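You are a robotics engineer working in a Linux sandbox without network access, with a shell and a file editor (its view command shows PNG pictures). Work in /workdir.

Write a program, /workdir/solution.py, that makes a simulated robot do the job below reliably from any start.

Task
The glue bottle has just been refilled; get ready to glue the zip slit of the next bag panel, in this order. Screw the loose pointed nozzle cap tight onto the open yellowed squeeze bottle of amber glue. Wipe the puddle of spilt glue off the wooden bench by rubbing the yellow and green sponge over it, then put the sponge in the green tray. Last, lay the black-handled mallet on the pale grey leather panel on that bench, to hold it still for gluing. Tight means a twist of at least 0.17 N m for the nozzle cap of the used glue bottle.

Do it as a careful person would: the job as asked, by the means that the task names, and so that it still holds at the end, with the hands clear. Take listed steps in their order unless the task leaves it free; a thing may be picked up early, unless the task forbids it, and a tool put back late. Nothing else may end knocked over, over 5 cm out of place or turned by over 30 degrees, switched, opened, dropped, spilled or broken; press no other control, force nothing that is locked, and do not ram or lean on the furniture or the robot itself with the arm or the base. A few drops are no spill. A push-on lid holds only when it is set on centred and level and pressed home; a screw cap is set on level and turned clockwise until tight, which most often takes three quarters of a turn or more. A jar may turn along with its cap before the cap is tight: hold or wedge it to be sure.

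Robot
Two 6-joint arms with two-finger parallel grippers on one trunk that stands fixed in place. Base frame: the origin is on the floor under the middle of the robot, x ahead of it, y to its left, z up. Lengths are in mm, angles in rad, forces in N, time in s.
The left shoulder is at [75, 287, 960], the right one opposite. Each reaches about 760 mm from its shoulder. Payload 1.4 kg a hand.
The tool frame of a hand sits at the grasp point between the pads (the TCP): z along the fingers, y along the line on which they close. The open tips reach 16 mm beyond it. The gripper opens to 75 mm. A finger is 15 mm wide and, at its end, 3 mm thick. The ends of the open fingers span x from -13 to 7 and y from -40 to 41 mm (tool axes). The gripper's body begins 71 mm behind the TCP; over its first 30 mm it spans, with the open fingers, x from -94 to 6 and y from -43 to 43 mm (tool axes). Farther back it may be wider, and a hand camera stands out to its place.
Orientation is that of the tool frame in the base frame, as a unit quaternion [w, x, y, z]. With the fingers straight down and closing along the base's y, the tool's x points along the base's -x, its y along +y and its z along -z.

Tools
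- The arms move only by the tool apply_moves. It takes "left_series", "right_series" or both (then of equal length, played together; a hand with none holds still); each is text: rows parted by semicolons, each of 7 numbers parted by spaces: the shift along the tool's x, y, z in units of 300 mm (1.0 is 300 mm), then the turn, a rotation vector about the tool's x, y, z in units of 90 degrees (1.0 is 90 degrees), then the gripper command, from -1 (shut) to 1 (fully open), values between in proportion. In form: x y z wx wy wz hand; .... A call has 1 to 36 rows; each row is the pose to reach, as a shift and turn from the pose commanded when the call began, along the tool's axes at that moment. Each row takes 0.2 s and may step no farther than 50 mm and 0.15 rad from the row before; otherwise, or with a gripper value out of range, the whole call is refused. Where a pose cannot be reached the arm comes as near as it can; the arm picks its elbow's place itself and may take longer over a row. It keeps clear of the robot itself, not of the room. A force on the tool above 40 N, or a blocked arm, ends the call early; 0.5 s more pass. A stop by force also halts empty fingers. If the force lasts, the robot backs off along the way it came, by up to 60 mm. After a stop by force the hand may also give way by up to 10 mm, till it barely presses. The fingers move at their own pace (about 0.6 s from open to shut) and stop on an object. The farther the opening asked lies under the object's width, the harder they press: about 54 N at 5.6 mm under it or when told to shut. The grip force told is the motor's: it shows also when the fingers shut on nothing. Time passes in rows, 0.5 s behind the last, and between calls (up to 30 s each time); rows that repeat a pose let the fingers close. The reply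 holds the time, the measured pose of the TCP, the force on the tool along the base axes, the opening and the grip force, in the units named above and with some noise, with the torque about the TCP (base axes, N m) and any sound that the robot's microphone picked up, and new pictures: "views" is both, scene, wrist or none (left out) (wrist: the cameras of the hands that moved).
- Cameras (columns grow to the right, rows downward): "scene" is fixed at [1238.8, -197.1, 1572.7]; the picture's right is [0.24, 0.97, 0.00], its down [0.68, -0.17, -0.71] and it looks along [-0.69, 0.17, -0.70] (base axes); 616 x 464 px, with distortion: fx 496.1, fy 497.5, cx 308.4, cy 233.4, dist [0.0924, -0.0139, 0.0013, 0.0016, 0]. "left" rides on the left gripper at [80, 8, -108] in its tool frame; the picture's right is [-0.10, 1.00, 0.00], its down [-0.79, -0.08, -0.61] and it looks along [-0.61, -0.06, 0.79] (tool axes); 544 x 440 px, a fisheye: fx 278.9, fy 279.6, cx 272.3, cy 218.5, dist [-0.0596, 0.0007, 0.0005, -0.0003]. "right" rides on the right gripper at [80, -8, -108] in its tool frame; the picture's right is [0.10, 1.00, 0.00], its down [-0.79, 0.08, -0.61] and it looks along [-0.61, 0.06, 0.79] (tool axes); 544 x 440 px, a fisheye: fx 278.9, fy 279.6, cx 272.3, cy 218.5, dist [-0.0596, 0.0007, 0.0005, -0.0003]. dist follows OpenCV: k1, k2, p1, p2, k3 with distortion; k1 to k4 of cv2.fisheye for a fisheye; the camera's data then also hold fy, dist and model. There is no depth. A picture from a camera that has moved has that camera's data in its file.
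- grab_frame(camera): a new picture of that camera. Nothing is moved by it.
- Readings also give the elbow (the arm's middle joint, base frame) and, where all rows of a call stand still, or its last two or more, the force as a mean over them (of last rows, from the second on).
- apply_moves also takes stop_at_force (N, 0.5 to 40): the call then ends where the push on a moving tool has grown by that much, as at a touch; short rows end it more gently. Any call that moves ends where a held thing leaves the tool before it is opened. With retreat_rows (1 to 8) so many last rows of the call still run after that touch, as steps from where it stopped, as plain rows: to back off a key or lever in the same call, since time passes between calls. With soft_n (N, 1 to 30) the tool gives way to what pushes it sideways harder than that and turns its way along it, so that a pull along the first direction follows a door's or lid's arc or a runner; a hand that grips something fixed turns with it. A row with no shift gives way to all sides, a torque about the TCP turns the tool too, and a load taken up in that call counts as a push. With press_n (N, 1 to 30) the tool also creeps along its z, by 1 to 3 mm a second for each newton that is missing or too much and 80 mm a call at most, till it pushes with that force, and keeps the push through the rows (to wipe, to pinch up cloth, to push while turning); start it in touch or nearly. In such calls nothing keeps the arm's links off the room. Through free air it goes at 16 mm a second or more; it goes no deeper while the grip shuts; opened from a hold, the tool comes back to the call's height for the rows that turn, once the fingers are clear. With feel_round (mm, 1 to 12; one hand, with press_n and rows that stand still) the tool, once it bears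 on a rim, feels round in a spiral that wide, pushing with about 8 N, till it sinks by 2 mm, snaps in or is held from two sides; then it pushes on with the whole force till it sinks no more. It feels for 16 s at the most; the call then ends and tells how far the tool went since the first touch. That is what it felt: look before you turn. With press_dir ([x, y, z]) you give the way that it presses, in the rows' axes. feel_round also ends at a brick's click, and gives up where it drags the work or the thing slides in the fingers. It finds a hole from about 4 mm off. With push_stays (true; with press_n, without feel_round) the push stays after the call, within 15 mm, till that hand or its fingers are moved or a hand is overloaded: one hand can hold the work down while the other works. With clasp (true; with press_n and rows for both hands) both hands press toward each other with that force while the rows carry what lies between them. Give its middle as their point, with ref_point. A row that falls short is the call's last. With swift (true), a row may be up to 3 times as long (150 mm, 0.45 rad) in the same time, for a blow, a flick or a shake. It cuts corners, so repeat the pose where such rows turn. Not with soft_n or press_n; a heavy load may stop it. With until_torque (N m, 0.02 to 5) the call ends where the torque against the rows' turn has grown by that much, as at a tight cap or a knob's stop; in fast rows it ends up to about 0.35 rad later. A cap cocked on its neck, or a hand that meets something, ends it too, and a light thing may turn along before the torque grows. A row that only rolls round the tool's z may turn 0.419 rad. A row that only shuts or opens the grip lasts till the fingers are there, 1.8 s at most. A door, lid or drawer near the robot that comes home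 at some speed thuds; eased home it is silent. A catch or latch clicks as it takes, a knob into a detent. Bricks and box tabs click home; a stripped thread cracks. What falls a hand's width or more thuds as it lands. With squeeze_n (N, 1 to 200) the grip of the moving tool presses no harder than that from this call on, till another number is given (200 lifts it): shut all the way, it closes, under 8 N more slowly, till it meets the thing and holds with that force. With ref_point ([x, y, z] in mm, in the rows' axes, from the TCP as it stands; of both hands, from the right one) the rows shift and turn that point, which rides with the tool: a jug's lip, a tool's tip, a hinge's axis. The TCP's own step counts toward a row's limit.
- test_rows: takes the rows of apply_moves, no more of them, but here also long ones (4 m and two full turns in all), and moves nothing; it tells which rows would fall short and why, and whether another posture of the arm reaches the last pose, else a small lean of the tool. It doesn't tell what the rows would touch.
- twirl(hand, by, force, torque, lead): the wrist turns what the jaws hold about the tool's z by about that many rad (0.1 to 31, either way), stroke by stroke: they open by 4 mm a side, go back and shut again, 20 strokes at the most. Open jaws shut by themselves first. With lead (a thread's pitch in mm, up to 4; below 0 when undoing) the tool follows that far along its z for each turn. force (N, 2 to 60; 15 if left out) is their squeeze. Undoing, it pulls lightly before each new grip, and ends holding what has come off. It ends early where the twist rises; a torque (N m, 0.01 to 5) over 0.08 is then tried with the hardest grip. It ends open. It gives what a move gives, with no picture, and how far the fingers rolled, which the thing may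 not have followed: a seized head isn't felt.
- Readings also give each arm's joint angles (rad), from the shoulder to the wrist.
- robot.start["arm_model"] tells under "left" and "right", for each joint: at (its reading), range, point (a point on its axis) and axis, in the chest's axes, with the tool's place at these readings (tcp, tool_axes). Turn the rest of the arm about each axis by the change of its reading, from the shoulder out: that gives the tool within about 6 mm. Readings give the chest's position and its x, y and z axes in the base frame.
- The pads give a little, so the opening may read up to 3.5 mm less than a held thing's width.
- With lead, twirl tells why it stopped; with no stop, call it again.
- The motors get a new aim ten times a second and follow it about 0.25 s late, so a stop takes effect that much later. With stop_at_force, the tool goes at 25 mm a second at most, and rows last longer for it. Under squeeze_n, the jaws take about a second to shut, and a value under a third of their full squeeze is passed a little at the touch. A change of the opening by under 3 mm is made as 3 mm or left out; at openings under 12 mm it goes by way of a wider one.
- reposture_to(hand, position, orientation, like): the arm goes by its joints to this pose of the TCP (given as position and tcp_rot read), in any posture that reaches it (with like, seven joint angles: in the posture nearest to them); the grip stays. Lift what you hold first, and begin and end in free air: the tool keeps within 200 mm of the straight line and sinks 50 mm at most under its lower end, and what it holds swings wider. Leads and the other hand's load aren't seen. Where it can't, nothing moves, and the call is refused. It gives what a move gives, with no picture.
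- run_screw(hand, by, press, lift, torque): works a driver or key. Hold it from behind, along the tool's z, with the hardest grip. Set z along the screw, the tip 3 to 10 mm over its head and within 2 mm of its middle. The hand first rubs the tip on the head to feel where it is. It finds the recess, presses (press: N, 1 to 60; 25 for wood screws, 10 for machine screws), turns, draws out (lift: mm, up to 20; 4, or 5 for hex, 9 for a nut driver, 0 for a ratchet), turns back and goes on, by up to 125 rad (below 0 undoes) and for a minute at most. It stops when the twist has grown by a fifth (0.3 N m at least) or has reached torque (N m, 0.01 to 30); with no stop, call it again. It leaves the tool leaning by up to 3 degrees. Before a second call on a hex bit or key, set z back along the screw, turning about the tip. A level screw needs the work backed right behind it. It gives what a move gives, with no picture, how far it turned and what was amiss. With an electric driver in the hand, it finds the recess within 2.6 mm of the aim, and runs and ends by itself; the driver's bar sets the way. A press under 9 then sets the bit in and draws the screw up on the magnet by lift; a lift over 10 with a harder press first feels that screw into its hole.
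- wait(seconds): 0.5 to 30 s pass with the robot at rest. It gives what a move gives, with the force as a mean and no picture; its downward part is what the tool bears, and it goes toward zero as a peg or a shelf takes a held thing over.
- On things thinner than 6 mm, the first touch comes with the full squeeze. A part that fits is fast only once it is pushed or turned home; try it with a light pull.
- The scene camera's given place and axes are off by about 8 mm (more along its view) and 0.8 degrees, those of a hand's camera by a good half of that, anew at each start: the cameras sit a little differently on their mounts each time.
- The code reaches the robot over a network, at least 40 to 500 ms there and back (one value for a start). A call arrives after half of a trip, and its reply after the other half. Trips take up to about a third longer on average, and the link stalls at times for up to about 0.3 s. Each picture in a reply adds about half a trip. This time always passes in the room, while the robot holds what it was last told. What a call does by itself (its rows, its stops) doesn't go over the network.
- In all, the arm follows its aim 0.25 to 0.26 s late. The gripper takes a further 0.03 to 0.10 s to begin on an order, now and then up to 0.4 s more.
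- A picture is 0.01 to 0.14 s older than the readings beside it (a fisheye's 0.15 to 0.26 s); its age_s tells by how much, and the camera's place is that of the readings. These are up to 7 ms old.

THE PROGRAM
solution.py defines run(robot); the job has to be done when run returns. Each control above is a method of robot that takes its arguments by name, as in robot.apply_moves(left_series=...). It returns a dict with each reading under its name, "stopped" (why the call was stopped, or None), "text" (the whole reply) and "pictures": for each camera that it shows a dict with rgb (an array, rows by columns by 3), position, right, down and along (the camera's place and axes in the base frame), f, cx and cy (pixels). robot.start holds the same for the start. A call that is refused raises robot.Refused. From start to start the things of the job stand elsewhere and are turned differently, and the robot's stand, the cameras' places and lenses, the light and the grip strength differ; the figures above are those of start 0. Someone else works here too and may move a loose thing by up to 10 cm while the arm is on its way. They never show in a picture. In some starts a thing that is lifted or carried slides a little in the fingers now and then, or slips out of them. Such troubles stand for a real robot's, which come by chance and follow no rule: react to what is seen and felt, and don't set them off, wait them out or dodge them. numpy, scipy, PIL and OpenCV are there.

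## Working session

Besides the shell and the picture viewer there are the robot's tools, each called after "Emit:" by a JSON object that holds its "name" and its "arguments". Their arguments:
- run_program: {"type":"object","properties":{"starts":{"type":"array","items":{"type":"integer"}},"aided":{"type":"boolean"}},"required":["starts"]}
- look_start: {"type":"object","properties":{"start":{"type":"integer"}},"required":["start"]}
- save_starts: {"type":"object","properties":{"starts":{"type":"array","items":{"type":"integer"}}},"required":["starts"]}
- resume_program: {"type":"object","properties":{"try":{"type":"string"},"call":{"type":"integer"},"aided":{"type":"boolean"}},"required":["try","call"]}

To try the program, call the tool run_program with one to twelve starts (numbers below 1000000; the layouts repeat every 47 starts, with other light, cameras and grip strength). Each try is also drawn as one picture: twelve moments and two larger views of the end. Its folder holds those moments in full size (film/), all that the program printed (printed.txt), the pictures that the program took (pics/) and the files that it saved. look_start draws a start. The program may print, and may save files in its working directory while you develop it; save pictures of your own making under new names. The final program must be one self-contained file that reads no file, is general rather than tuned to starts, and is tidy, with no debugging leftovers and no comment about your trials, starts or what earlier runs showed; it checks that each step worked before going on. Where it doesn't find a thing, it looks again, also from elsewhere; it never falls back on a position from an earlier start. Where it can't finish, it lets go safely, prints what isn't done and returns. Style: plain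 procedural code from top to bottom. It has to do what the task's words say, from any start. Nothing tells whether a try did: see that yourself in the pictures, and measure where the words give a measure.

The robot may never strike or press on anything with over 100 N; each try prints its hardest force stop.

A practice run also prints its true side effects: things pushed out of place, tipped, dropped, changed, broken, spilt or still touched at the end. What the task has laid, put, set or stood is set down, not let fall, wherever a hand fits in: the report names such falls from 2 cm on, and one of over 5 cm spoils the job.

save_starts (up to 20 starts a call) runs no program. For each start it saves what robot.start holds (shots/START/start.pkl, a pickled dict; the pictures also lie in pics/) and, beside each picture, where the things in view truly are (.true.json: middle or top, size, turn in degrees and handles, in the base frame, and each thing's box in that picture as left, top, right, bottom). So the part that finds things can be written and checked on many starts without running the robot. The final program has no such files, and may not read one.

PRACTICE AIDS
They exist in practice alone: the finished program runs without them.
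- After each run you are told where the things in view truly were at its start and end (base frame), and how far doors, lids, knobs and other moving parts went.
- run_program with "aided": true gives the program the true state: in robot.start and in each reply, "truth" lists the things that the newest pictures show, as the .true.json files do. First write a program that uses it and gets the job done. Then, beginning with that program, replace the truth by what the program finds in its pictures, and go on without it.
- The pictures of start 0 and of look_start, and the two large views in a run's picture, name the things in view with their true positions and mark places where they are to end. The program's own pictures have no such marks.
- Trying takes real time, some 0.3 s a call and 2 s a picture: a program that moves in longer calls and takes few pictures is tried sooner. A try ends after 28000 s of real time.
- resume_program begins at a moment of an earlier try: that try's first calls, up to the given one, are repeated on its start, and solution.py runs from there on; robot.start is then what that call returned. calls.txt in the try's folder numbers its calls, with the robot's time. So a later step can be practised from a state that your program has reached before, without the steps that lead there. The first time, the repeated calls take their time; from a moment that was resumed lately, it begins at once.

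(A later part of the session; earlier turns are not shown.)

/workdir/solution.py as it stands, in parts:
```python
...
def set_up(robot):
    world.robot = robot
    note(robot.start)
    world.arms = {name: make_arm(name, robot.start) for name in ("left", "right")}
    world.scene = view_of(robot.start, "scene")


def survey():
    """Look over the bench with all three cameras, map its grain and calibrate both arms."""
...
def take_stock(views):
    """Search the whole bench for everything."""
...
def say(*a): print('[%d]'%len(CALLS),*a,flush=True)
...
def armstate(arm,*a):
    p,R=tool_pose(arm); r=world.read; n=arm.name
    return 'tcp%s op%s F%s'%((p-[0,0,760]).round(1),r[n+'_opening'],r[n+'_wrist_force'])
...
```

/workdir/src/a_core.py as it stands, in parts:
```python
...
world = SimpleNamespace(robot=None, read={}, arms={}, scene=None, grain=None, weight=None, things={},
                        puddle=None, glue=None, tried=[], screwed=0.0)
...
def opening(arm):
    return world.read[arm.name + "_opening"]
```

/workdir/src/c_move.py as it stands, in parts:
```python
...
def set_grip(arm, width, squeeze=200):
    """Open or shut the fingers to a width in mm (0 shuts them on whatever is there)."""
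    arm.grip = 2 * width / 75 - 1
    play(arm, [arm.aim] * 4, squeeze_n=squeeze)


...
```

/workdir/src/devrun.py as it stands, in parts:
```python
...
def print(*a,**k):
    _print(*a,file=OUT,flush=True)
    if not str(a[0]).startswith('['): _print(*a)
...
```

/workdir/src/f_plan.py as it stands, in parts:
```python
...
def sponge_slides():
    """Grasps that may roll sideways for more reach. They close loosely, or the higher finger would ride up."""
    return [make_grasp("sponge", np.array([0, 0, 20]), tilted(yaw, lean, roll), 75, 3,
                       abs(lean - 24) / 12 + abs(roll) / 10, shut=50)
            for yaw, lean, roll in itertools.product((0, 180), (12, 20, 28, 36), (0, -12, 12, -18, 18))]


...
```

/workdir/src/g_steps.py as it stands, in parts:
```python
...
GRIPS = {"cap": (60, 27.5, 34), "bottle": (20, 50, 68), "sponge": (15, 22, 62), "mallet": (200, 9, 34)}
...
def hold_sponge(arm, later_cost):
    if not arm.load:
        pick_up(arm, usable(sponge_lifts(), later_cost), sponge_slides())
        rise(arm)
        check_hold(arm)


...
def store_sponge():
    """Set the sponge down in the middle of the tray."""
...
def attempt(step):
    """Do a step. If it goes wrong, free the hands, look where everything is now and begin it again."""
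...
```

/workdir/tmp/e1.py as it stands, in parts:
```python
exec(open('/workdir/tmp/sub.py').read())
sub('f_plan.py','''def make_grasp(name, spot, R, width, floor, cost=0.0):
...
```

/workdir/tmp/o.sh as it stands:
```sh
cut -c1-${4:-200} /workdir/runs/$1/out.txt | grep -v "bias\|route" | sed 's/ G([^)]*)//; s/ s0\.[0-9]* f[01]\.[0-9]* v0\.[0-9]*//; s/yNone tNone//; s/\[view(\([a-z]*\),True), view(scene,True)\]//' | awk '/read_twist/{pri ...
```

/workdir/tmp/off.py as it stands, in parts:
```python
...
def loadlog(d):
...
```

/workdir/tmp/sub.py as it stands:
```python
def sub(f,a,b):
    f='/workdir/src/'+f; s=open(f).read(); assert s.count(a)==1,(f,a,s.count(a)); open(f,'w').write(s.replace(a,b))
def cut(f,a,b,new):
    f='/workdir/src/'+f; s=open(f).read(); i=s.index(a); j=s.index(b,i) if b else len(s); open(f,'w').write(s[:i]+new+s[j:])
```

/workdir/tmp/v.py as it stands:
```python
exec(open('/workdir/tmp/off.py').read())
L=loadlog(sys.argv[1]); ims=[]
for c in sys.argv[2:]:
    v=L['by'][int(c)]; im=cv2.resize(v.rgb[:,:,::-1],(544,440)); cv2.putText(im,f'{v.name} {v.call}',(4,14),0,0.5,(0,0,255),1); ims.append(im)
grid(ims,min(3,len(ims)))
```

```bash
cd /workdir; sed -n 172,182p runs/049_start568/calls.txt | cut -c1-400; python - <<'E'
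exec(open('/workdir/tmp/off.py').read())
L=loadlog('049_start568')
print(L.keys())
print([k for k in L['by'] if 160<k<200])
E
cat tmp/off.py | head -40; cat src/devrun.py | head -80
```

```text
172 302.3 s apply_moves
173 303.4 s apply_moves
174 304.7 s apply_moves
175 305.8 s apply_moves
176 308.8 s apply_moves
177 309.8 s reposture_to
178 311.5 s apply_moves
179 313.2 s apply_moves
180 315.3 s apply_moves
181 317.1 s apply_moves
182 318.8 s apply_moves
dict_keys(['start', 'calls', 'views', 'arms', 'looks', 'grain', 'weight', 'V', 'by', 'scene'])
[161, 164, 165, 168, 169, 185, 187, 189, 191, 193, 195, 196, 198]
import pickle,sys,glob,numpy as np,cv2
np.set_printoptions(precision=2,suppress=True,linewidth=170)
for f in sorted(glob.glob('/workdir/src/[a-g]_*.py')): exec(compile(open(f).read(),f,'exec'))
def loadlog(d):
    L=pickle.load(open(f'/workdir/runs/{d}/log.pkl','rb')); V=[]
    for v in L['views']:
        pic=dict(rgb=v['rgb'],position=v['p'],right=v['R'][:,0],down=v['R'][:,1],along=v['R'][:,2],f=v['fx'],fy=v['fy'],cx=v['cx'],cy=v['cy'],dist=v['dist'],model='fisheye' if v['fisheye'] else 'radial')
        w=make_view(pic,v['name'])
        for k in v:
            if k!='rgb': setattr(w,k,v[k])
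        V.append(w)
    L['V']=V; L['by']={v.call:v for v in V if v.call>0 and hasattr(v,'bodies')}; L['scene']=[v for v in V if v.name=='scene'][0]
    return L
def ring(xy,r,h,n=60):
    a=np.linspace(0,2*np.pi,n); return at(np.asarray(xy)+r*np.c_[np.cos(a),np.sin(a)],h)
def crop(v,X,half,size=450,curves=(),gain=1):
    c=project(v,np.array(X,float)); s=size/(2*half)
    M=np.array([[s,0,size/2-s*c[0]],[0,s,size/2-s*c[1]]],np.float32)
    im=cv2.warpAffine(v.rgb[:,:,::-1].copy(),M,(size,size),flags=cv2.INTER_CUBIC)
    if gain!=1: im=np.clip((im.astype(np.float32)-np.median(im,(0,1)))*gain+128,0,255).astype(np.uint8)
    for cu in curves:
        for u in project(v,cu)@M[:,:2].T+M[:,2]: cv2.circle(im,(int(u[0]*8),int(u[1]*8)),8,(255,0,0),-1,cv2.LINE_AA,3)
    cv2.putText(im,f'{v.name} {v.call}',(4,14),0,0.5,(0,0,255),1)
    return im
def grid(ims,n,f='/workdir/tmp/m.png'):
    ims=list(ims)
    while len(ims)%n: ims.append(ims[0]*0)
    cv2.imwrite(f,np.vstack([np.hstack(ims[i:i+n]) for i in range(0,len(ims),n)]))
def truth(L,name):
    return [t for t in L['start']['truth'] if t['name'].startswith(name) and 'centre' in t][0]
def state(L,call):
    world.read.update(L['start'])
    for c in L['calls'][:call]: world.read.update(c[2])
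    world.arms=L['arms']
def bodies(L):
    for v in L['V']:
        if not hasattr(v,'bodies'):
            state(L,v.call); v.bodies={a.name:(read_joints(a),hand_balls(a,opening(a))) for a in world.arms.values()}
    state(L,len(L['calls']))
NM=dict(bottle='used',cap='nozz',sponge='spon',tray='tray',panel='top pan',mallet='two')
import traceback, functools
NAMES=dict(bottle='used',cap='nozz',sponge='spon',tray='tray',panel='top pan',mallet='two')
TRUTH={}
def tru(n):
    for r in [world.robot.start]+[c[2] for c in CALLS][::-1][:0]: pass
    for r in [c[2] for c in CALLS[::-1]]+[world.robot.start]:
        for t in r.get('truth',[]):
            if t['name'].startswith(NAMES[n]) and 'centre' in t: return '%s y%s t%s'%([int(c) for c in t['centre']],t.get('yaw'),t.get('tilt'))
    return ''
def say(*a): print('[%d]'%len(CALLS),*a,flush=True)
def fmt(x):
    if isinstance(x,SimpleNamespace):
        if hasattr(x,'bias'): return x.name
        if hasattr(x,'width'): return 'G(%s p%s z%s c%.1f)'%(x.name,x.p.round(0),x.R[:,2].round(2),x.cost)
        if hasattr(x,'xy'): return 'P(%s %.0f b%.0f%s)'%(x.xy.round(1),np.degrees(x.yaw),x.base,' s%.2f f%.2f v%.2f'%(x.score,x.fit,x.seen) if hasattr(x,'score') else '')
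        return 'view(%s,%s)'%(x.name,x.located)
    if isinstance(x,(list,tuple)): return '['+', '.join(fmt(y) for y in (x if len(x)<6 else list(x[:3])+list(x[-1:])))+']'
    if isinstance(x,np.ndarray): return str(x.round(1)) if x.size<7 else 'arr%d'%len(x)
    if isinstance(x,float): return '%.2f'%x
    if callable(x) or isinstance(x,dict): return '.'
    return str(x)
def spy(name,extra=None,args=True):
    f=globals()[name]
    def g(*a,**k):
        t=_t.process_time(); r=f(*a,**k); t=_t.process_time()-t
        say(name,' '.join(fmt(x) for x in a) if args else '','->',fmt(r),extra(*a) if extra else '','%.1fs'%t if t>1.5 else ''); return r
    globals()[name]=g
def armstate(arm,*a):
    p,R=tool_pose(arm); r=world.read; n=arm.name
    return 'tcp%s op%s F%s'%((p-[0,0,760]).round(1),r[n+'_opening'],r[n+'_wrist_force'])
_find=find; LOOKS_LOG=[]
def find(name,views,middle,half):
    r=_find(name,views,middle,half); LOOKS_LOG.append((len(CALLS),name,[v.call for v in views],np.array(middle),half,r and dict(vars(r)))); return r
_ip=in_place; IP=[]
def in_place(t,views):
    r=_ip(t,views); IP.append((len(CALLS),t.name,r[0].score,r[0].fit,r[0].seen,r[1])); return r
def check_extra(name,views):
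    l=[x for x in LOOKS_LOG if x[0]==len(CALLS)]
    return ' '.join('%s%s%.2f%s'%(x[1][:3],'=' if x[5] else '!',x[2],'/%.2f'%x[3] if x[3]!=1 else '') for x in IP if x[0]==len(CALLS))+' | '+' '.join('%s:%s'%(x[1][:3],'-' if x[5] is None else '%.2f/%.2f'%(x[5]['score'],x[5]['fit'])) for x in l)+''.join(' now '+fmt(world.things[n])+' true '+tru(n) for n in name)
spy('check_on',check_extra); spy('lower',lambda arm,g,*a:armstate(arm)+' '+tru(g.name)); spy('shut_on',lambda arm,g:armstate(arm)+' '+tru(g.name))
spy('take_stock',lambda v:' '.join(n+fmt(t)+' true '+tru(n)+'\n' for n,t in world.things.items())+fmt(world.glue),False)
for n in ('cap_in_hand','cap_on_bottle','centre_on_cap','sponge_in_tray','find_neck','best_hold','best_slide','glue_left','usable','refind'):
    if n!='refind': spy(n,(lambda *a:fmt(world.things.get('cap'))+tru('cap')) if 'cap' in n else None,False)
spy('read_twist',lambda arm:'yaw %.0f '%np.degrees(direction(-tool_pose(arm)[1][:,0]))+armstate(arm)+tru('cap')+tru('bottle'),False)
spy('let_go',lambda arm,p:armstate(arm)); spy('rub',armstate,False); spy('check_hold',lambda arm:armstate(arm)+tru(arm.load.name))
_fu=fit_upright
_lb=learn_bias
def learn_bias(arm,view):
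    p,R=tool_pose(arm); _lb(arm,view)
    if world.things: say('   bias',arm.name,pose_gap(*tool_pose(arm),p,R).round(1),view.support)
spy('lay_mallet',lambda:'overhang %.0f '%overhang(known('mallet'))+fmt(known('mallet'))+fmt(known('panel'))+tru('mallet')+tru('panel'))
spy('hold_bottle',lambda arm,o:armstate(arm)+tru('bottle'))
_route=route
def route(arm,start,goal):
    r=_route(arm,start,goal); say('route',arm.name,(chain(arm,goal)[0]-[0,0,760]).round(0),'lift %.2f'%(goal[1]-r[-2][1] if len(r)>1 else 0)); return r
spy('best_wipe',None,False); spy('cap_stroke',None,False); spy('anchor',lambda arm:'adrift %s'%arm.adrift)
import os
_print=print; OUT=open('out.txt','w')
def print(*a,**k):
    _print(*a,file=OUT,flush=True)
    if not str(a[0]).startswith('['): _print(*a)
_run=run
def run(robot):
    t=_t.process_time()
    try: _run(Spy(robot))
    except Exception: print(traceback.format_exc()[-900:])
    finally:
        say('cpu %.0f'%(_t.process_time()-t),'pictures',len(VIEWS),'time',world.read['time_s']); dump()
spy('shift_off_puddle',lambda arm:armstate(arm)+fmt(known('bottle'))+' gap %.0f'%(cdist([known('bottle').xy],world.puddle).min()-32))
```

View /workdir/runs/049_start568/film.png

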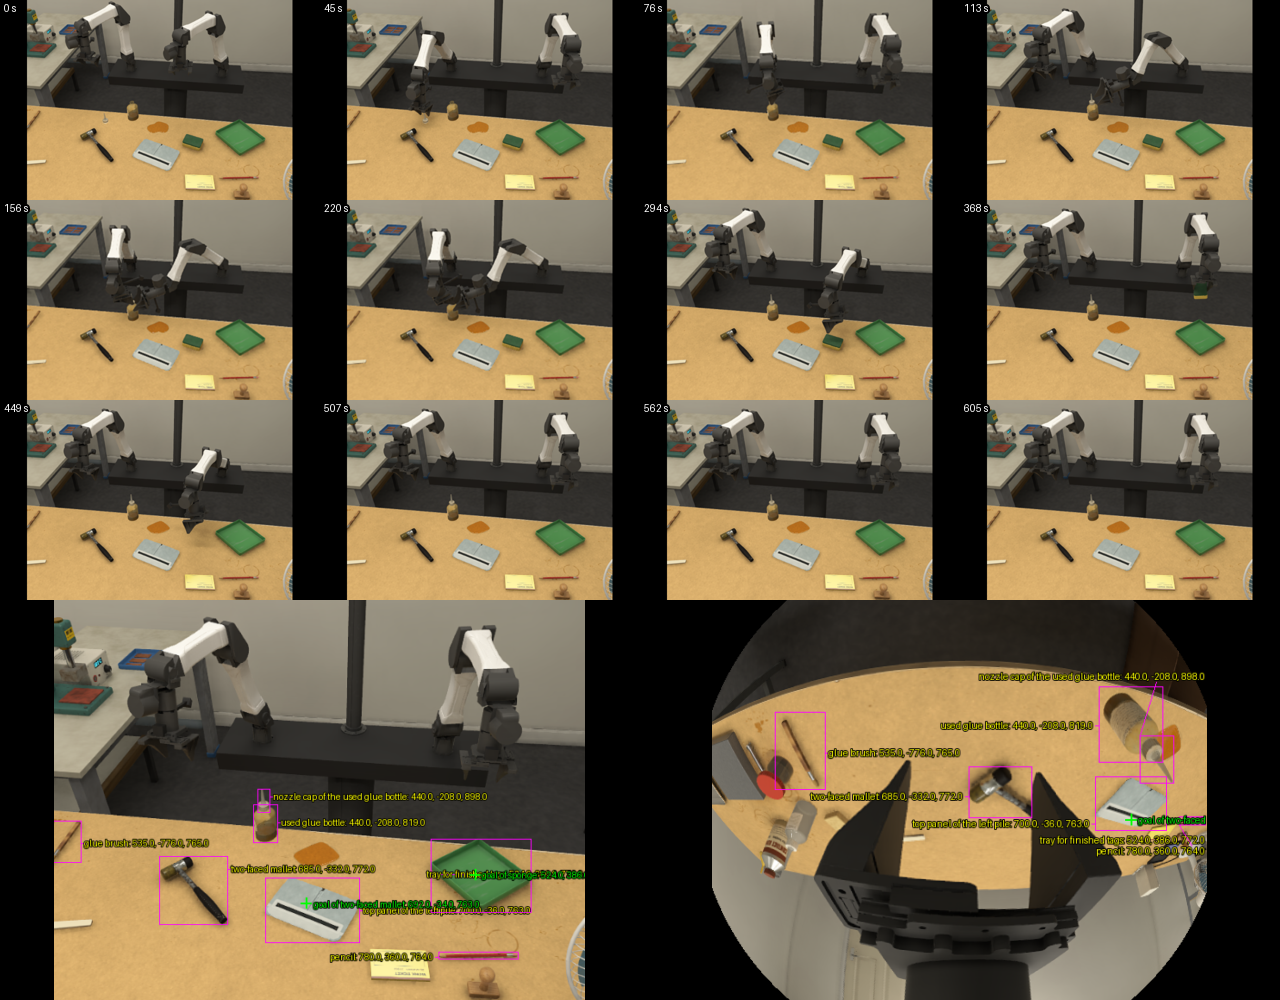

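```bash
cd /workdir; python - <<'E'
exec(open('/workdir/tmp/off.py').read())
for run,rng in (('049_start568',list(range(173,184))+list(range(198,206))),):
    L=loadlog(run)
    for i in rng:
        c=L['calls'][i-1]; r=c[2]
        a={k:(v if not isinstance(v,str) else v[-28:]) for k,v in c[1].items()} if isinstance(c[1],dict) else c[1]
        print(i,c[0],str(a)[:110],'| op',r.get('left_opening'),'gf',r.get('left_gripper_force'),r.get('left_position'),r.get('left_wrist_force'),r.get('stopped'), [l for l in r.get('text','').split('\n') if 'sound' in l or 'heard' in l])
E
sh tmp/o.sh 049_start615 | grep -v "best_wipe\|^ " | cut -c1-220 | sed -n 36,50p
```

```text
173 apply_moves {'left_series': '73 -0.00597 -0.00747 1.00000'} | op 75.0 gf 0.0 [602.5, 136.6, 793.2] [6.7, -2.6, -0.3] None []
174 apply_moves {'left_series': '1621 0.00658 0.00047 1.00000'} | op 75.0 gf 0.0 [603.1, 136.3, 791.7] [11.8, -3.6, -2.1] None []
175 apply_moves {'left_series': '494 0.00043 -0.00345 1.00000'} | op 75.0 gf 0.0 [602.0, 135.7, 793.5] [10.3, -4.1, -1.1] None []
176 apply_moves {'left_series': '0000 0.00000 0.00000 0.33333', 'squeeze_n': 15} | op 49.8 gf 4.7 [602.0, 134.8, 793.7] [-1.2, 0.0, -0.3] stopped in row 2 (left hand): the held thing left the tool; the commanded pose is now the measured one []
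177 reposture_to {'hand': 'left', 'position': [602.0, 134.8, 793.7], 'orientation': [np.float64(0.19899462721759673), np.float6 | op 49.8 gf 4.6 [602.0, 134.4, 793.9] [1.0, -0.4, 0.2] None []
178 apply_moves {'right_series': '0000 0.00000 0.00000 0.65867', 'squeeze_n': 200} | op 49.8 gf 5.2 [602.0, 134.4, 793.9] [0.4, -0.2, 0.0] None []
179 apply_moves {'right_series': '0024 0.00232 0.00088 0.65867'} | op 49.8 gf 4.9 [602.0, 134.4, 793.9] [0.8, -0.8, -0.2] None []
180 apply_moves {'right_series': '24 -0.00232 -0.00088 0.65867'} | op 49.8 gf 4.2 [602.0, 134.4, 793.9] [0.8, 0.1, -0.1] None []
181 apply_moves {'left_series': '0000 0.00000 0.00000 0.75467', 'squeeze_n': 200} | op 65.8 gf 0.1 [602.1, 134.8, 793.9] [3.2, -1.8, 0.6] None []
182 apply_moves {'left_series': '87 -0.00079 -0.00426 0.75467'} | op 65.8 gf 0.6 [594.4, 129.0, 835.7] [3.8, -2.2, -2.6] None []
183 apply_moves {'left_series': '8926 0.16702 0.84629 0.75467'} | op 65.8 gf 0.2 [397.6, 372.6, 995.8] [3.4, 0.5, 1.0] None []
198 grab_frame {'camera': 'left'} | op None gf None None None None []
199 apply_moves {'left_series': '423 0.13788 -0.39466 0.75467'} | op 65.8 gf 0.4 [395.1, 370.7, 995.1] [3.9, 0.6, 0.2] None []
200 grab_frame {'camera': 'scene'} | op None gf None None None None []
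201 apply_moves {'left_series': '0000 0.00000 0.00000 1.00000', 'squeeze_n': 200} | op 74.8 gf 0.1 [393.4, 370.3, 995.0] [2.9, 0.3, 0.4] None ['heard: thud, thud, thud']
202 apply_moves {'left_series': '25 -0.16128 -0.84166 1.00000'} | op 74.8 gf 0.0 [584.8, 120.1, 868.8] [-7.1, 4.1, -1.4] None []
203 grab_frame {'camera': 'left'} | op None gf None None None None []
204 grab_frame {'camera': 'scene'} | op None gf None None None None []
205 apply_moves {'right_series': '0000 0.00000 0.00000 1.00000', 'squeeze_n': 200} | op 74.8 gf 0.0 [584.9, 120.0, 868.8] [-6.8, 3.3, -0.4] None []
[160] cap_on_bottle  -> True P([ 441.3 -198.1] 0 b108) 
[164] glue_left  -> arr2089  
[164] usable  -> [G(sponge p[-7.  0. 27.] z[ 0.47  0.   -0.88] c1.6),, G(sponge p[-6.  0. 27.] z[ 0.34  0.   -0.94] c1.8), G(sponge p[10. -0. 26.] z[
[164] best_slide  -> [G(sponge p[-6.  2. 28.] z[ 0.34 -0.2  -0.92] c1.5), [P([598.8 159.3] 75 b0), P([558.8 159.3] 55 b0)]]  
[168] check_on [sponge]  -> 0.00 spo=0.92 bot=0.24/0.76 tra=0.77 pan=0.90 mal=0.57/0.84 | spo:0.90/1.00 now P([598.8 159.3] 75 b0) true  
[170] lower left P([598.8 159.3] 75 b0) [55, 42] -> 44.14 tcp[589.6 147.8  72. ] op74.5 F[0.7, -2.1, 1.5]  
[172] check_on [sponge]  -> 0.00 spo=0.91 bot=0.28/0.60 tra=0.76 pan=0.89 mal=0.57/0.84 | spo:0.88/1.00 now P([598.8 159.3] 75 b0) true  
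[178] lower left P([598.8 159.3] 75 b0) [30, 20, 10, 0] -> 0.26 tcp[596.4 152.7  28.1] op74.5 F[-1.7, 0.4, -0.2]  
[180] anchor left -> None adrift False 
the left arm stopped: stopped in row 2 (left hand): the held thing left the tool; the commanded pose is now the measured one; trying again
[199] cap_on_bottle  -> True None 
[199] take_stock  -> None bottleP([ 442.  -197.9] 0 b0) true 
arr2089 5.1s
[203] glue_left  -> arr2073  
[203] usable  -> [G(sponge p[-7.  0. 27.] z[ 0.47  0.   -0.88] c1.9),, G(sponge p[-6.  0. 27.] z[ 0.34  0.   -0.94] c2.0), G(sponge p[10. -0. 26.] z[
```

```bash
cd /workdir; python tmp/v.py 049_start568 168 169 185 187 196 198; cat tmp/t107.py; cat src/hook1.py; sh tmp/o.sh 048_start521 | grep -v "best_wipe\|^ " | cut -c1-220 | sed -n 36,80p
```

```text
exec(open('/workdir/tmp/lay.py').read())
for i in range(47):
    T=layout(i); T['cap'].xy=T['bottle'].xy; T['cap'].base=106; park(); arm=world.arms['left']
    L=sponge_grasps([0]); L=[g for g in L if -g.R[2,2]<0.96]
    g,c=cheapest(L,lambda g:pick_cost(arm,g,T['sponge']))
    if g is None or c>1.5:
        print(i,T['sponge'].xy,'%.0f'%np.degrees(T['sponge'].yaw),'cost %.1f'%c,g and 'lean %.0f elbow %.2f'%(np.degrees(np.arccos(-g.R[2,2])),joints_for(arm,*pose_for(g,T['sponge']))[2]))
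    if i==4:
        for roll in (0,-6,6,-12,12,-18,18,-24,24):
            for g in sponge_grasps([roll]):
                q=joints_for(arm,*pose_for(g,T['sponge']))
                if q is not None: print('   roll',roll,g.R[:,2].round(2),q.round(2),'%.1f'%(g.cost+pick_cost(arm,g,T['sponge'])))
def mode():
    b=np.array([t for t in world.robot.start['truth'] if t['name'].startswith('used') and 'centre' in t][0]['centre'][:2])
    M={(508,-322):('cock',7),(447,-188):('cock',13),(434,-238):('cock',20),(454,-116):('drop',0),(482,-109):('drop',1),(378,-188):('drop',2)}
    return M[min(M,key=lambda k:np.linalg.norm(b-k))]
_fn=find_neck
def find_neck(arm,place):
    m,v=mode()
    T=turn([0,np.radians(-v),0]); arm.load.R=T@arm.load.R; arm.load.p=T@arm.load.p
    return _fn(arm,place)
def drop(arm):
    n=arm.load.name; w=arm.load.width
    say('DROP',n,armstate(arm),tru(n)); arm.load=None; arm.burden=0; set_grip(arm,w); note(world.robot.wait(seconds=2)); say(world.read['text'][-200:]); note(world.robot.grab_frame(camera='scene')); say('  ->',tru(n))
    note(world.robot.wait(seconds=5)); note(world.robot.grab_frame(camera='scene')); say('  ->',tru(n)); go_to_lookout(arm)
def _run(robot):
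    world.robot=robot; take_stock(survey()); m,v=mode(); say('MODE',m,v); L,R=world.arms['left'],world.arms['right']
    try:
        if m=='cock': tighten_cap()
        else:
            pick_up(R,cap_grasps(R,[14]),[]); rise(R,(32,70,70)[v])
            if v==2:
                p,Q=tool_pose(R); travel(R,p+[0,-20,70],Q)
            drop(R)
    except Trouble as t:
        print(t); free_hands()
    hold_sponge(L,lambda g:0)
    if v in (1,13): travel(L,*pose_for(L.load,facing(L.load,world.glue.mean(0),0),110))
    drop(L)
    pick_up(R,mallet_lifts(),mallet_slides()); R.burden=4; rise(R)
    if v in (1,13,2): 
        pl=best_rest(R,R.load,rests_on_panel())[0]
        if pl: travel(R,*pose_for(R.load,pl,70))
    drop(R)
    look_round()
[159] cap_on_bottle  -> True P([ 442.2 -199.1] 0 b108) 
[163] glue_left  -> arr2135  
[163] usable  -> [G(sponge p[-7.  0. 27.] z[ 0.47  0.   -0.88] c2.1),, G(sponge p[-6.  0. 27.] z[ 0.34  0.   -0.94] c2.1), G(sponge p[10. -0. 26.] z[
[163] best_slide  -> [G(sponge p[-8.  3. 32.] z[ 0.34 -0.2  -0.92] c1.5), [P([598.  160.6] 75 b0), P([558.  160.6] 55 b0)]]  
[167] check_on [sponge]  -> 0.00 spo=0.92 bot=0.21/0.79 tra=0.59 pan=0.91 mal=0.66/0.79 | spo:0.90/1.00 now P([598.  160.6] 75 b0) true  
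[169] lower left P([598.  160.6] 75 b0) [55, 42] -> 35.49 tcp[583.5 147.3  67.3] op75.0 F[2.6, -1.8, 0.7]  
[171] check_on [sponge]  -> 0.00 spo=0.90 bot=0.21/0.69 tra=0.54 pan=0.91 mal=0.66/0.79 | spo:0.87/1.00 now P([598.  160.6] 75 b0) true  
[177] lower left P([598.  160.6] 75 b0) [30, 20, 10, 0] -> -0.10 tcp[593.6 153.5  31.7] op75.0 F[2.1, -0.8, -1.6]  
[178] shut_on left -> None tcp[598.1 152.9  40.3] op26.4 F[4.8, -2.4, 1.0]  
[181] let_go left P([554.1 160.5] 56 b0) -> None tcp[549.6 157.2  39.8] op75.0 F[1.9, -0.4, 0.0] 
[184] check_on [sponge]  -> 58.65 spo!-0.01 bot=0.21/0.79 tra=0.55 pan=0.92 mal=0.65/0.79 | spo:0.90/1.00 now P([593.5 141.1] 70 b0) true  
[184] best_slide  -> [G(sponge p[-8.  3. 32.] z[ 0.34 -0.2  -0.92] c1.5), [P([593.5 141.1] 70 b0), P([553.5 141.1] 50 b0)]]  
[188] check_on [sponge]  -> 0.00 spo=0.93 bot=0.21/0.79 tra=0.55 pan=0.91 mal=0.66/0.79 | spo:0.91/1.00 now P([593.5 141.1] 70 b0) true  
[190] lower left P([593.5 141.1] 70 b0) [55, 42] -> 40.67 tcp[581.3 129.4  72.5] op75.0 F[3.4, -2.9, 1.8]  
[192] check_on [sponge]  -> 0.00 spo=0.89 bot=0.21/0.79 tra=0.54 pan=0.91 mal=0.65/0.79 | spo:0.90/1.00 now P([593.5 141.1] 70 b0) true  
[198] lower left P([593.5 141.1] 70 b0) [30, 20, 10, 0] -> 4.33 tcp[590.3 133.5  36.2] op75.0 F[-7.5, 2.7, 1.0]  
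[200] let_go left P([593.5 141.1] 70 b0) -> None tcp[590.4 133.6  38.5] op75.0 F[-2.3, 1.6, 1.3] 
the fingers did not close properly on the sponge; trying again
[219] cap_on_bottle  -> True None 
[219] take_stock  -> None bottleP([ 442.5 -198.9] 0 b0) true 
arr2135 5.0s
[223] glue_left  -> arr2125  
[223] usable  -> [G(sponge p[-7.  0. 27.] z[ 0.47  0.   -0.88] c2.1),, G(sponge p[-6.  0. 27.] z[ 0.34  0.   -0.94] c2.1), G(sponge p[10. -0. 26.] z[
[223] best_slide  -> [G(sponge p[-10.   3.  32.] z[ 0.47 -0.18 -0.86] c1.5), [P([597.6 140.2] 68 b0), P([557.6 140.2] 48 b0)]]  
[227] check_on [sponge]  -> 0.00 spo=0.92 bot=0.21/0.79 tra=0.56 pan=0.91 mal=0.65/0.79 | spo:0.92/1.00 now P([597.6 140.2] 68 b0) true  
[229] lower left P([597.6 140.2] 68 b0) [55, 42] -> 39.56 tcp[582.  123.8  71.4] op75.0 F[1.2, -1.9, 1.7]  
[231] check_on [sponge]  -> 0.00 spo=0.89 bot!0.23/0.52 tra=0.57 pan=0.91 mal=0.65/0.79 | spo:0.90/1.00 bot:- now P([597.6 140.2] 68 b0) true  
[237] lower left P([597.6 140.2] 68 b0) [30, 20, 10, 0] -> 0.09 tcp[592.6 132.   31.9] op75.0 F[-0.5, 0.4, -1.2]  
[238] shut_on left -> None tcp[592.8 132.6  34.9] op29.8 F[6.7, -2.2, 1.3]  
[241] let_go left P([558.7 139.3] 49 b0) -> None tcp[540.7 136.8  29.5] op75.0 F[2.2, -0.5, -1.2] 
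[244] check_on [sponge]  -> 5.74 spo=0.78 bot=0.21/0.79 tra=0.54 pan=0.92 mal=0.65/0.80 | spo:0.88/1.00 now P([556.6 142.9] 47 b0) true  
[248] check_on [sponge]  -> 0.00 spo=0.92 bot=0.22/0.79 tra=0.55 pan=0.92 mal=0.65/0.79 | spo:0.90/1.00 now P([556.6 142.9] 47 b0) true  
[250] lower left P([556.6 142.9] 47 b0) [55, 42] -> 37.89 tcp[543.7 131.2  65.3] op75.0 F[-5.4, 3.6, 0.3]  
[252] check_on [sponge]  -> 0.00 spo=0.89 bot=0.21/0.79 tra=0.56 pan=0.92 mal=0.65/0.79 | spo:0.88/1.00 now P([556.6 142.9] 47 b0) true  
[258] lower left P([556.6 142.9] 47 b0) [30, 20, 10, 0] -> 0.15 tcp[552.  136.2  27.6] op75.0 F[-5.1, 3.4, -0.1]  
[259] shut_on left -> None tcp[552.8 136.5  30.2] op32.9 F[1.3, -0.3, 1.3]  
[260] check_hold left -> None tcp[537.  120.4  94.9] op31.6 F[3.1, -0.9, -1.1] 
[261] check_hold left -> None tcp[475.5 -40.5  91.7] op31.6 F[2.0, -1.5, -0.5] 
[263] check_on []  -> 0.00 bot=0.33/0.71 tra=0.66 pan=0.92 mal=0.61/0.75 |  
[268] lower left P([500.4 -63.1] -37 b0) [45, 30, 18, 8, 0] -> 0.37 tcp[494.9 -57.6  30.6] op31.6 F[-1.5, 0.9, 2.1]  
[273] check_hold left -> None tcp[444.2  -9.7  92.1] op31.6 F[1.3, -0.5, -1.2] 
[278] lower left P([467.7 -31.8] -37 b0) [45, 30, 18, 8, 0] -> 0.22 tcp[461.9 -27.5  30.4] op31.6 F[-2.3, 1.3, 2.4]  
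[283] check_hold left -> None tcp[507.3 -21.6  91.2] op31.6 F[6.4, -4.2, -0.6] 
[288] lower left P([533.6 -44.4] -37 b0) [45, 30, 18, 8, 0] -> 0.51 tcp[527.7 -39.3  30.7] op31.6 F[-2.2, 1.4, 2.3]  
[293] check_hold left -> None tcp[483.6   6.1 101.1] op31.6 F[-4.8, 3.4, -0.4] 
```

```bash
cd /workdir; grep -n "grip\b\|\.grip\|shut" src/*.py | grep -v "^src/hook\|^src/dev" | cut -c1-170; cat src/d_look.py | sed -n '/^def set_up/,/^def /p'; cat src/hook3.py | head -30; cat build.sh
```

```text
src/a_core.py:242:                          bias=np.zeros(6), grip=1.0, load=None, burden=0.0, adrift=False)
src/c_move.py:27:        rows = [np.r_[R0.T @ (p - p0) / 300, rotvec(R0.T @ R) / (np.pi / 2), arm.grip] for p, R in part]
src/c_move.py:39:def set_grip(arm, width, squeeze=200):
src/c_move.py:40:    """Open or shut the fingers to a width in mm (0 shuts them on whatever is there)."""
src/c_move.py:41:    arm.grip = 2 * width / 75 - 1
src/e_find.py:204:    """Refine the mallet's place by the silhouettes of its head and its grip."""
src/e_find.py:213:        grip = head + 99 * along - 3.5 * up
src/e_find.py:214:        grip, grip_fit = fit_round(views, MALLET_GRIP, grip, 16, np.c_[across, up, along], ways[1:])
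src/e_find.py:215:        thing.yaw += np.arctan2((grip - head) @ across, 166)
src/exp.py:12:            set_grip(arm,g.width); travel(arm,*lifted(g,m.xy,m.yaw,70)); v=look(arm); V=[v,look_from_scene()]
src/exp.py:16:            set_grip(arm,0); st(arm,'shut','two'); arm.load=g
src/exp.py:21:            set_grip(arm,g.width); drive(arm,[lifted(g,m.xy,m.yaw,h) for h in (10,20,45,70)]); st(arm,'away','two')
src/exp_cap.py:14:        set_grip(arm,48)
src/exp_cap.py:18:        set_grip(arm,0,40); st(arm,'shut')
src/exp_cap.py:43:            set_grip(arm,45); h=111-2.1*min(stroke+1,2.8)
src/exp_cap.py:45:            if stroke<6: set_grip(arm,0,60)
src/exp_cap.py:46:        set_grip(arm,60); glide(arm,at(bot,200)); look(arm); look_from_scene()
src/exp_twist.py:14:        set_grip(arm,48)
src/exp_twist.py:18:        set_grip(arm,0,40); st(arm,'shut')
src/exp_twist.py:38:            set_grip(arm,45)
src/exp_twist.py:40:                drive(arm,[pose(h,y,held) for y in np.linspace(y1,y0,28)],0); steer(arm,*pose(h,y0,held)); set_grip(arm,0,60)
src/exp_twist.py:42:        glide(arm,*pose(h,ya,held)); steer(arm,*pose(h,ya,held)); look(arm); steer(arm,*pose(h,ya,held)); set_grip(arm,0,60); st(arm,'regrip')
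src/exp_twist.py:48:        set_grip(left,0,20); st(left,'hold'); look(arm); look_from_scene(); snap(left)
src/exp_twist.py:58:            set_grip(arm,40); drive(arm,[pose(h,ya-np.radians(d),held) for d in np.linspace(34,0,6)],0); set_grip(arm,0,60)
src/exp_twist.py:59:        p,Rr=tool_pose(arm); drive(arm,[(p,Rr)],0); set_grip(arm,45); st(arm,'open')
src/exp_twist.py:60:        set_grip(left,75); glide(left,at(bot[:2]-100*heading(hd),120)); st(left,'away')
src/exp_twist.py:61:        set_grip(arm,60); glide(arm,at(bot,200)); look(arm); look_from_scene()
src/f_plan.py:13:def make_grasp(name, spot, R, width, floor, cost=0.0, shut=0):
src/f_plan.py:14:    """A tool pose in a thing's own frame: pads round the spot, tips floor mm over its foot, from width to shut."""
src/f_plan.py:17:    return SimpleNamespace(name=name, p=spot - R @ [-3, 0, along], R=R, width=width, shut=shut, cost=cost)
src/f_plan.py:144:                       abs(lean - 24) / 12 + abs(roll) / 10, shut=50)
src/f_plan.py:252:    """Ways to slide the mallet: held anywhere along it or by its head, or with shut fingers hooked over the head."""
src/f_plan.py:256:        grasps.append(SimpleNamespace(name="mallet", p=[-92, side, 24] - R @ [7, 0, 16], R=R, width=0, shut=0,
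src/f_plan.py:262:    """How far the ends of the mallet's head or the middle of its grip lie outside the panel."""
src/g_steps.py:46:def shut_on(arm, grasp):
src/g_steps.py:48:    set_grip(arm, grasp.shut, GRIPS[grasp.name][0])
src/g_steps.py:67:        set_grip(arm, grasp.width)
src/g_steps.py:78:        return shut_on(arm, grasp)
src/g_steps.py:95:    set_grip(arm, grasp.width)
src/g_steps.py:249:    set_grip(arm, 75)
src/g_steps.py:268:    set_grip(arm, 0, GRIPS["bottle"][0])
src/g_steps.py:289:    def regrip(start, end):
src/g_steps.py:291:        set_grip(arm, 40)
src/g_steps.py:296:        set_grip(arm, 0, GRIPS["cap"][0])
src/g_steps.py:300:    set_grip(arm, grasp.width)
src/g_steps.py:313:        regrip(angle, 0)
src/g_steps.py:325:            regrip(angle, sweep)
src/g_steps.py:331:    set_grip(arm, grasp.width)
src/g_steps.py:366:    set_grip(left, 75)
src/g_steps.py:489:        set_grip(arm, min(75, max(46, opening(arm) + 16)))
def set_up(robot):
    world.robot = robot
    note(robot.start)
    world.arms = {name: make_arm(name, robot.start) for name in ("left", "right")}
    world.scene = view_of(robot.start, "scene")


def survey():
def _run(robot):
    world.robot=robot; take_stock(survey()); L=world.arms['left']; mid=world.puddle.mean(0); S=1.6; ims=[]
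    def pic(tag,marks=()):
        v=look_from_scene(); g=lattice(mid,120,1/S)
        im=sample(v.rgb[:,:,::-1].copy(),project(v,at(g,0)))[::-1,::-1].copy()
        def px(xy): return (np.array(g.shape[:2])/2-(np.asarray(xy)-mid)*S)[...,::-1].astype(int)
        cv2.polylines(im,[cv2.convexHull(px(world.puddle))],True,(255,0,0),1)
        for k,m in enumerate(marks): cv2.polylines(im,[px(footprint('sponge',m)[[0,1,3,2]])],True,((0,128,0),(0,0,200))[k>0],1)
        cv2.putText(im,tag+' t%d'%world.read['time_s'],(2,12),0,0.5,(255,255,255),1); ims.append(im)
        pad=ims+[ims[0]*0]*(-len(ims)%4); cv2.imwrite('wipe.png',np.vstack([np.hstack(pad[i:i+4]) for i in range(0,len(pad),4)]))
    pic('start')
    hold_sponge(L,lambda g:0 if abs(g.R[2,2]+0.88)<0.02 else 3); go_to_lookout(L); note(robot.wait(seconds=30)); pic('wait')
    def stroke(pts,yaw=0,press=4):
        pl=[facing(L.load,mid+p,yaw) for p in pts]; travel(L,*pose_for(L.load,pl[0],70)); look(L); lower(L,L.load,pl[0],(45,20,8,0)); marks=[held_place(L)]
        for a,b in zip(pl[:1]+pl,pl):
            drive(L,between(pose_for(L.load,a),pose_for(L.load,b),6),press=press,rub=2); st(L)
            if a is not b: marks.append(held_place(L))
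        rise(L); go_to_lookout(L); pic(str(pts),marks)
    stroke([(0,90),(0,50)])
    stroke([(0,50),(0,20)])
    stroke([(0,-5)])
    stroke([(0,-20),(0,30)])
    stroke([(0,20),(0,-20)])
    stroke([(-30,-20),(30,-20)])
cd /workdir; if [ "$1" = dev ]; then cat src/[a-g]_*.py src/dev.py src/devrun.py $2 > solution.py; else cat src/[a-g]_*.py > solution.py; fi; python -m py_compile solution.py
```

```bash
cd /workdir; cp -r src old/src9; python - <<'E'
exec(open('/workdir/tmp/sub.py').read())
sub('a_core.py',"grip=1.0, load=None","grip=1.0, spread=75, load=None")
sub('c_move.py',"    arm.grip = 2 * width / 75 - 1\n","    arm.grip, arm.spread = 2 * width / 75 - 1, width or arm.spread\n")
sub('f_plan.py',"cost=0.0, shut=0):","cost=0.0, firmness=1.0):")
sub('f_plan.py','''    """A tool pose in a thing's own frame: pads round the spot, tips floor mm over its foot, from width to shut."""''','''    """A tool pose in a thing's own frame: pads round the spot, tips floor mm over its foot when open to width."""''')
sub('f_plan.py',"width=width, shut=shut, cost=cost)","width=width, firmness=firmness, cost=cost)")
sub('f_plan.py',"abs(roll) / 10, shut=50)","abs(roll) / 10, firmness=0.35)")
sub('f_plan.py',"They close loosely, or","They squeeze lightly, or")
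sub('f_plan.py',"width=0, shut=0,\n                                      cost=","width=0,\n                                      firmness=1.0, cost=")
sub('g_steps.py',"set_grip(arm, grasp.shut, GRIPS[grasp.name][0])","set_grip(arm, 0, grasp.firmness * GRIPS[grasp.name][0])")
sub('g_steps.py',"set_grip(arm, min(75, max(46, opening(arm) + 16)))","set_grip(arm, max(46, arm.spread))")
E
cat > src/hook5.py <<'E'
def _run(robot):
    set_up(robot); take_stock(survey()); L=world.arms['left']
    def step():
        hold_sponge(L,lambda g:0)
    attempt(step); say('HELD',armstate(L))
    store_sponge()
E
sh build.sh dev src/hook5.py; grep -n "firmness" solution.py
```

```text
1055:def make_grasp(name, spot, R, width, floor, cost=0.0, firmness=1.0):
1059:    return SimpleNamespace(name=name, p=spot - R @ [-3, 0, along], R=R, width=width, firmness=firmness, cost=cost)
1186:                       abs(lean - 24) / 12 + abs(roll) / 10, firmness=0.35)
1299:                                      firmness=1.0, cost=3 + lean / 30 + abs(yaw) / 30))
1429:    set_grip(arm, 0, grasp.firmness * GRIPS[grasp.name][0])
```

Emit:
{"name": "run_program", "arguments": {"starts": [474,521,568,615], "aided": true}}

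```text
start 474: the program ran to its end; ended at 202 s after 99 calls; force stops 0; side effects: sponge was laid on the spill, not wiped over it; picture: runs/050_start474/film.png
truly, at the start (base frame, mm): used glue bottle middle [439.0, -208.0, 819.0], turned -43.0 degrees; sponge middle [604.0, 145.0, 776.0]; tray for finished tags top [524.0, 386.0, 763.0], turned 41.0 degrees; two-faced mallet middle [685.0, -332.0, 772.0], turned 138.0 degrees; top panel of the left pile middle [700.0, -36.0, 763.0], its own corners [[661.0, 78.0, 764.0], [599.0, -103.0, 762.0], [724.0, -146.0, 763.0], [786.0, 36.0, 762.0]], 100% lying open; nozzle cap of the used glue bottle middle [490.0, -360.0, 793.0], turned -90.0 degrees
truly, at the end (base frame, mm): used glue bottle middle [439.0, -208.0, 819.0], turned -43.0 degrees; sponge middle [521.0, 385.0, 780.0]; tray for finished tags top [524.0, 386.0, 763.0], turned 41.0 degrees; two-faced mallet middle [685.0, -332.0, 772.0], turned 138.0 degrees; top panel of the left pile middle [700.0, -36.0, 763.0], its own corners [[661.0, 78.0, 764.0], [599.0, -103.0, 762.0], [724.0, -146.0, 763.0], [786.0, 36.0, 762.0]], 100% lying open; nozzle cap of the used glue bottle middle [490.0, -360.0, 793.0], turned -90.0 degrees; tray for finished tags middle [524.0, 386.0, 772.0], turned 41.0 degrees; glue brush middle [535.0, -776.0, 765.0], turned -87.0 degrees
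the fingers met something on the way down to the sponge; trying again

start 521: the program ran to its end; ended at 116 s after 70 calls; force stops 0; side effects: sponge was laid on the spill, not wiped over it; picture: runs/050_start521/film.png
truly, at the start (base frame, mm): used glue bottle middle [439.0, -208.0, 819.0], turned -43.0 degrees; sponge middle [604.0, 145.0, 776.0]; tray for finished tags top [524.0, 386.0, 763.0], turned 41.0 degrees; two-faced mallet middle [685.0, -332.0, 772.0], turned 138.0 degrees; top panel of the left pile middle [700.0, -36.0, 763.0], its own corners [[661.0, 78.0, 764.0], [599.0, -103.0, 762.0], [724.0, -146.0, 763.0], [786.0, 36.0, 762.0]], 100% lying open; nozzle cap of the used glue bottle middle [490.0, -360.0, 793.0], turned -90.0 degrees
truly, at the end (base frame, mm): used glue bottle middle [439.0, -208.0, 819.0], turned -43.0 degrees; sponge middle [519.0, 384.0, 780.0]; tray for finished tags top [524.0, 386.0, 763.0], turned 41.0 degrees; two-faced mallet middle [685.0, -332.0, 772.0], turned 138.0 degrees; top panel of the left pile middle [700.0, -36.0, 763.0], its own corners [[661.0, 78.0, 764.0], [599.0, -103.0, 762.0], [724.0, -146.0, 763.0], [786.0, 36.0, 762.0]], 100% lying open; nozzle cap of the used glue bottle middle [490.0, -360.0, 793.0], turned -90.0 degrees; tray for finished tags middle [524.0, 386.0, 772.0], turned 41.0 degrees; glue brush middle [535.0, -776.0, 765.0], turned -87.0 degrees; pencil middle [780.0, 360.0, 764.0], turned -80.0 degrees
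truly, parts that move: drying fan speed dial turns from 0 (shut) to 120 (open) degrees: 0 at the start, 0 to 0 on the way, 0 at the end

start 568: the program ran to its end; ended at 121 s after 66 calls; force stops 0; side effects: sponge was laid on the spill, not wiped over it; picture: runs/050_start568/film.png
truly, at the start (base frame, mm): used glue bottle middle [439.0, -208.0, 819.0], turned -43.0 degrees; sponge middle [604.0, 145.0, 776.0]; tray for finished tags top [524.0, 386.0, 763.0], turned 41.0 degrees; two-faced mallet middle [685.0, -332.0, 772.0], turned 138.0 degrees; top panel of the left pile middle [700.0, -36.0, 763.0], its own corners [[661.0, 78.0, 764.0], [599.0, -103.0, 762.0], [724.0, -146.0, 763.0], [786.0, 36.0, 762.0]], 100% lying open; nozzle cap of the used glue bottle middle [490.0, -360.0, 793.0], turned -90.0 degrees
truly, at the end (base frame, mm): used glue bottle middle [439.0, -208.0, 819.0], turned -43.0 degrees; sponge middle [525.0, 386.0, 780.0]; tray for finished tags top [524.0, 386.0, 763.0], turned 41.0 degrees; two-faced mallet middle [685.0, -332.0, 772.0], turned 138.0 degrees; top panel of the left pile middle [700.0, -36.0, 763.0], its own corners [[661.0, 78.0, 764.0], [599.0, -103.0, 762.0], [724.0, -146.0, 763.0], [786.0, 36.0, 762.0]], 100% lying open; nozzle cap of the used glue bottle middle [490.0, -360.0, 793.0], turned -90.0 degrees; tray for finished tags middle [524.0, 386.0, 772.0], turned 41.0 degrees; glue brush middle [535.0, -776.0, 765.0], turned -87.0 degrees
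truly, parts that move: drying fan speed dial turns from 0 (shut) to 120 (open) degrees: 0 at the start, 0 to 0 on the way, 0 at the end

start 615: the program ran to its end; ended at 131 s after 70 calls; force stops 0; side effects: sponge was laid on the spill, not wiped over it; picture: runs/050_start615/film.png
truly, at the start (base frame, mm): used glue bottle middle [439.0, -208.0, 819.0], turned -43.0 degrees; sponge middle [604.0, 145.0, 776.0]; tray for finished tags top [524.0, 386.0, 763.0], turned 41.0 degrees; two-faced mallet middle [685.0, -332.0, 772.0], turned 138.0 degrees; top panel of the left pile middle [700.0, -36.0, 763.0], its own corners [[661.0, 78.0, 764.0], [599.0, -103.0, 762.0], [724.0, -146.0, 763.0], [786.0, 36.0, 762.0]], 100% lying open; nozzle cap of the used glue bottle middle [490.0, -360.0, 793.0], turned -90.0 degrees
truly, at the end (base frame, mm): used glue bottle middle [439.0, -208.0, 819.0], turned -43.0 degrees; sponge middle [521.0, 385.0, 780.0]; tray for finished tags top [524.0, 386.0, 763.0], turned 41.0 degrees; two-faced mallet middle [685.0, -332.0, 772.0], turned 138.0 degrees; top panel of the left pile middle [700.0, -36.0, 763.0], its own corners [[661.0, 78.0, 764.0], [599.0, -103.0, 762.0], [724.0, -146.0, 763.0], [786.0, 36.0, 762.0]], 100% lying open; nozzle cap of the used glue bottle middle [490.0, -360.0, 793.0], turned -90.0 degrees; tray for finished tags middle [524.0, 386.0, 772.0], turned 41.0 degrees; glue brush middle [535.0, -776.0, 765.0], turned -87.0 degrees
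truly, parts that move: drying fan speed dial turns from 0 (shut) to 120 (open) degrees: 0 at the start, 0 to 0 on the way, 0 at the end
```

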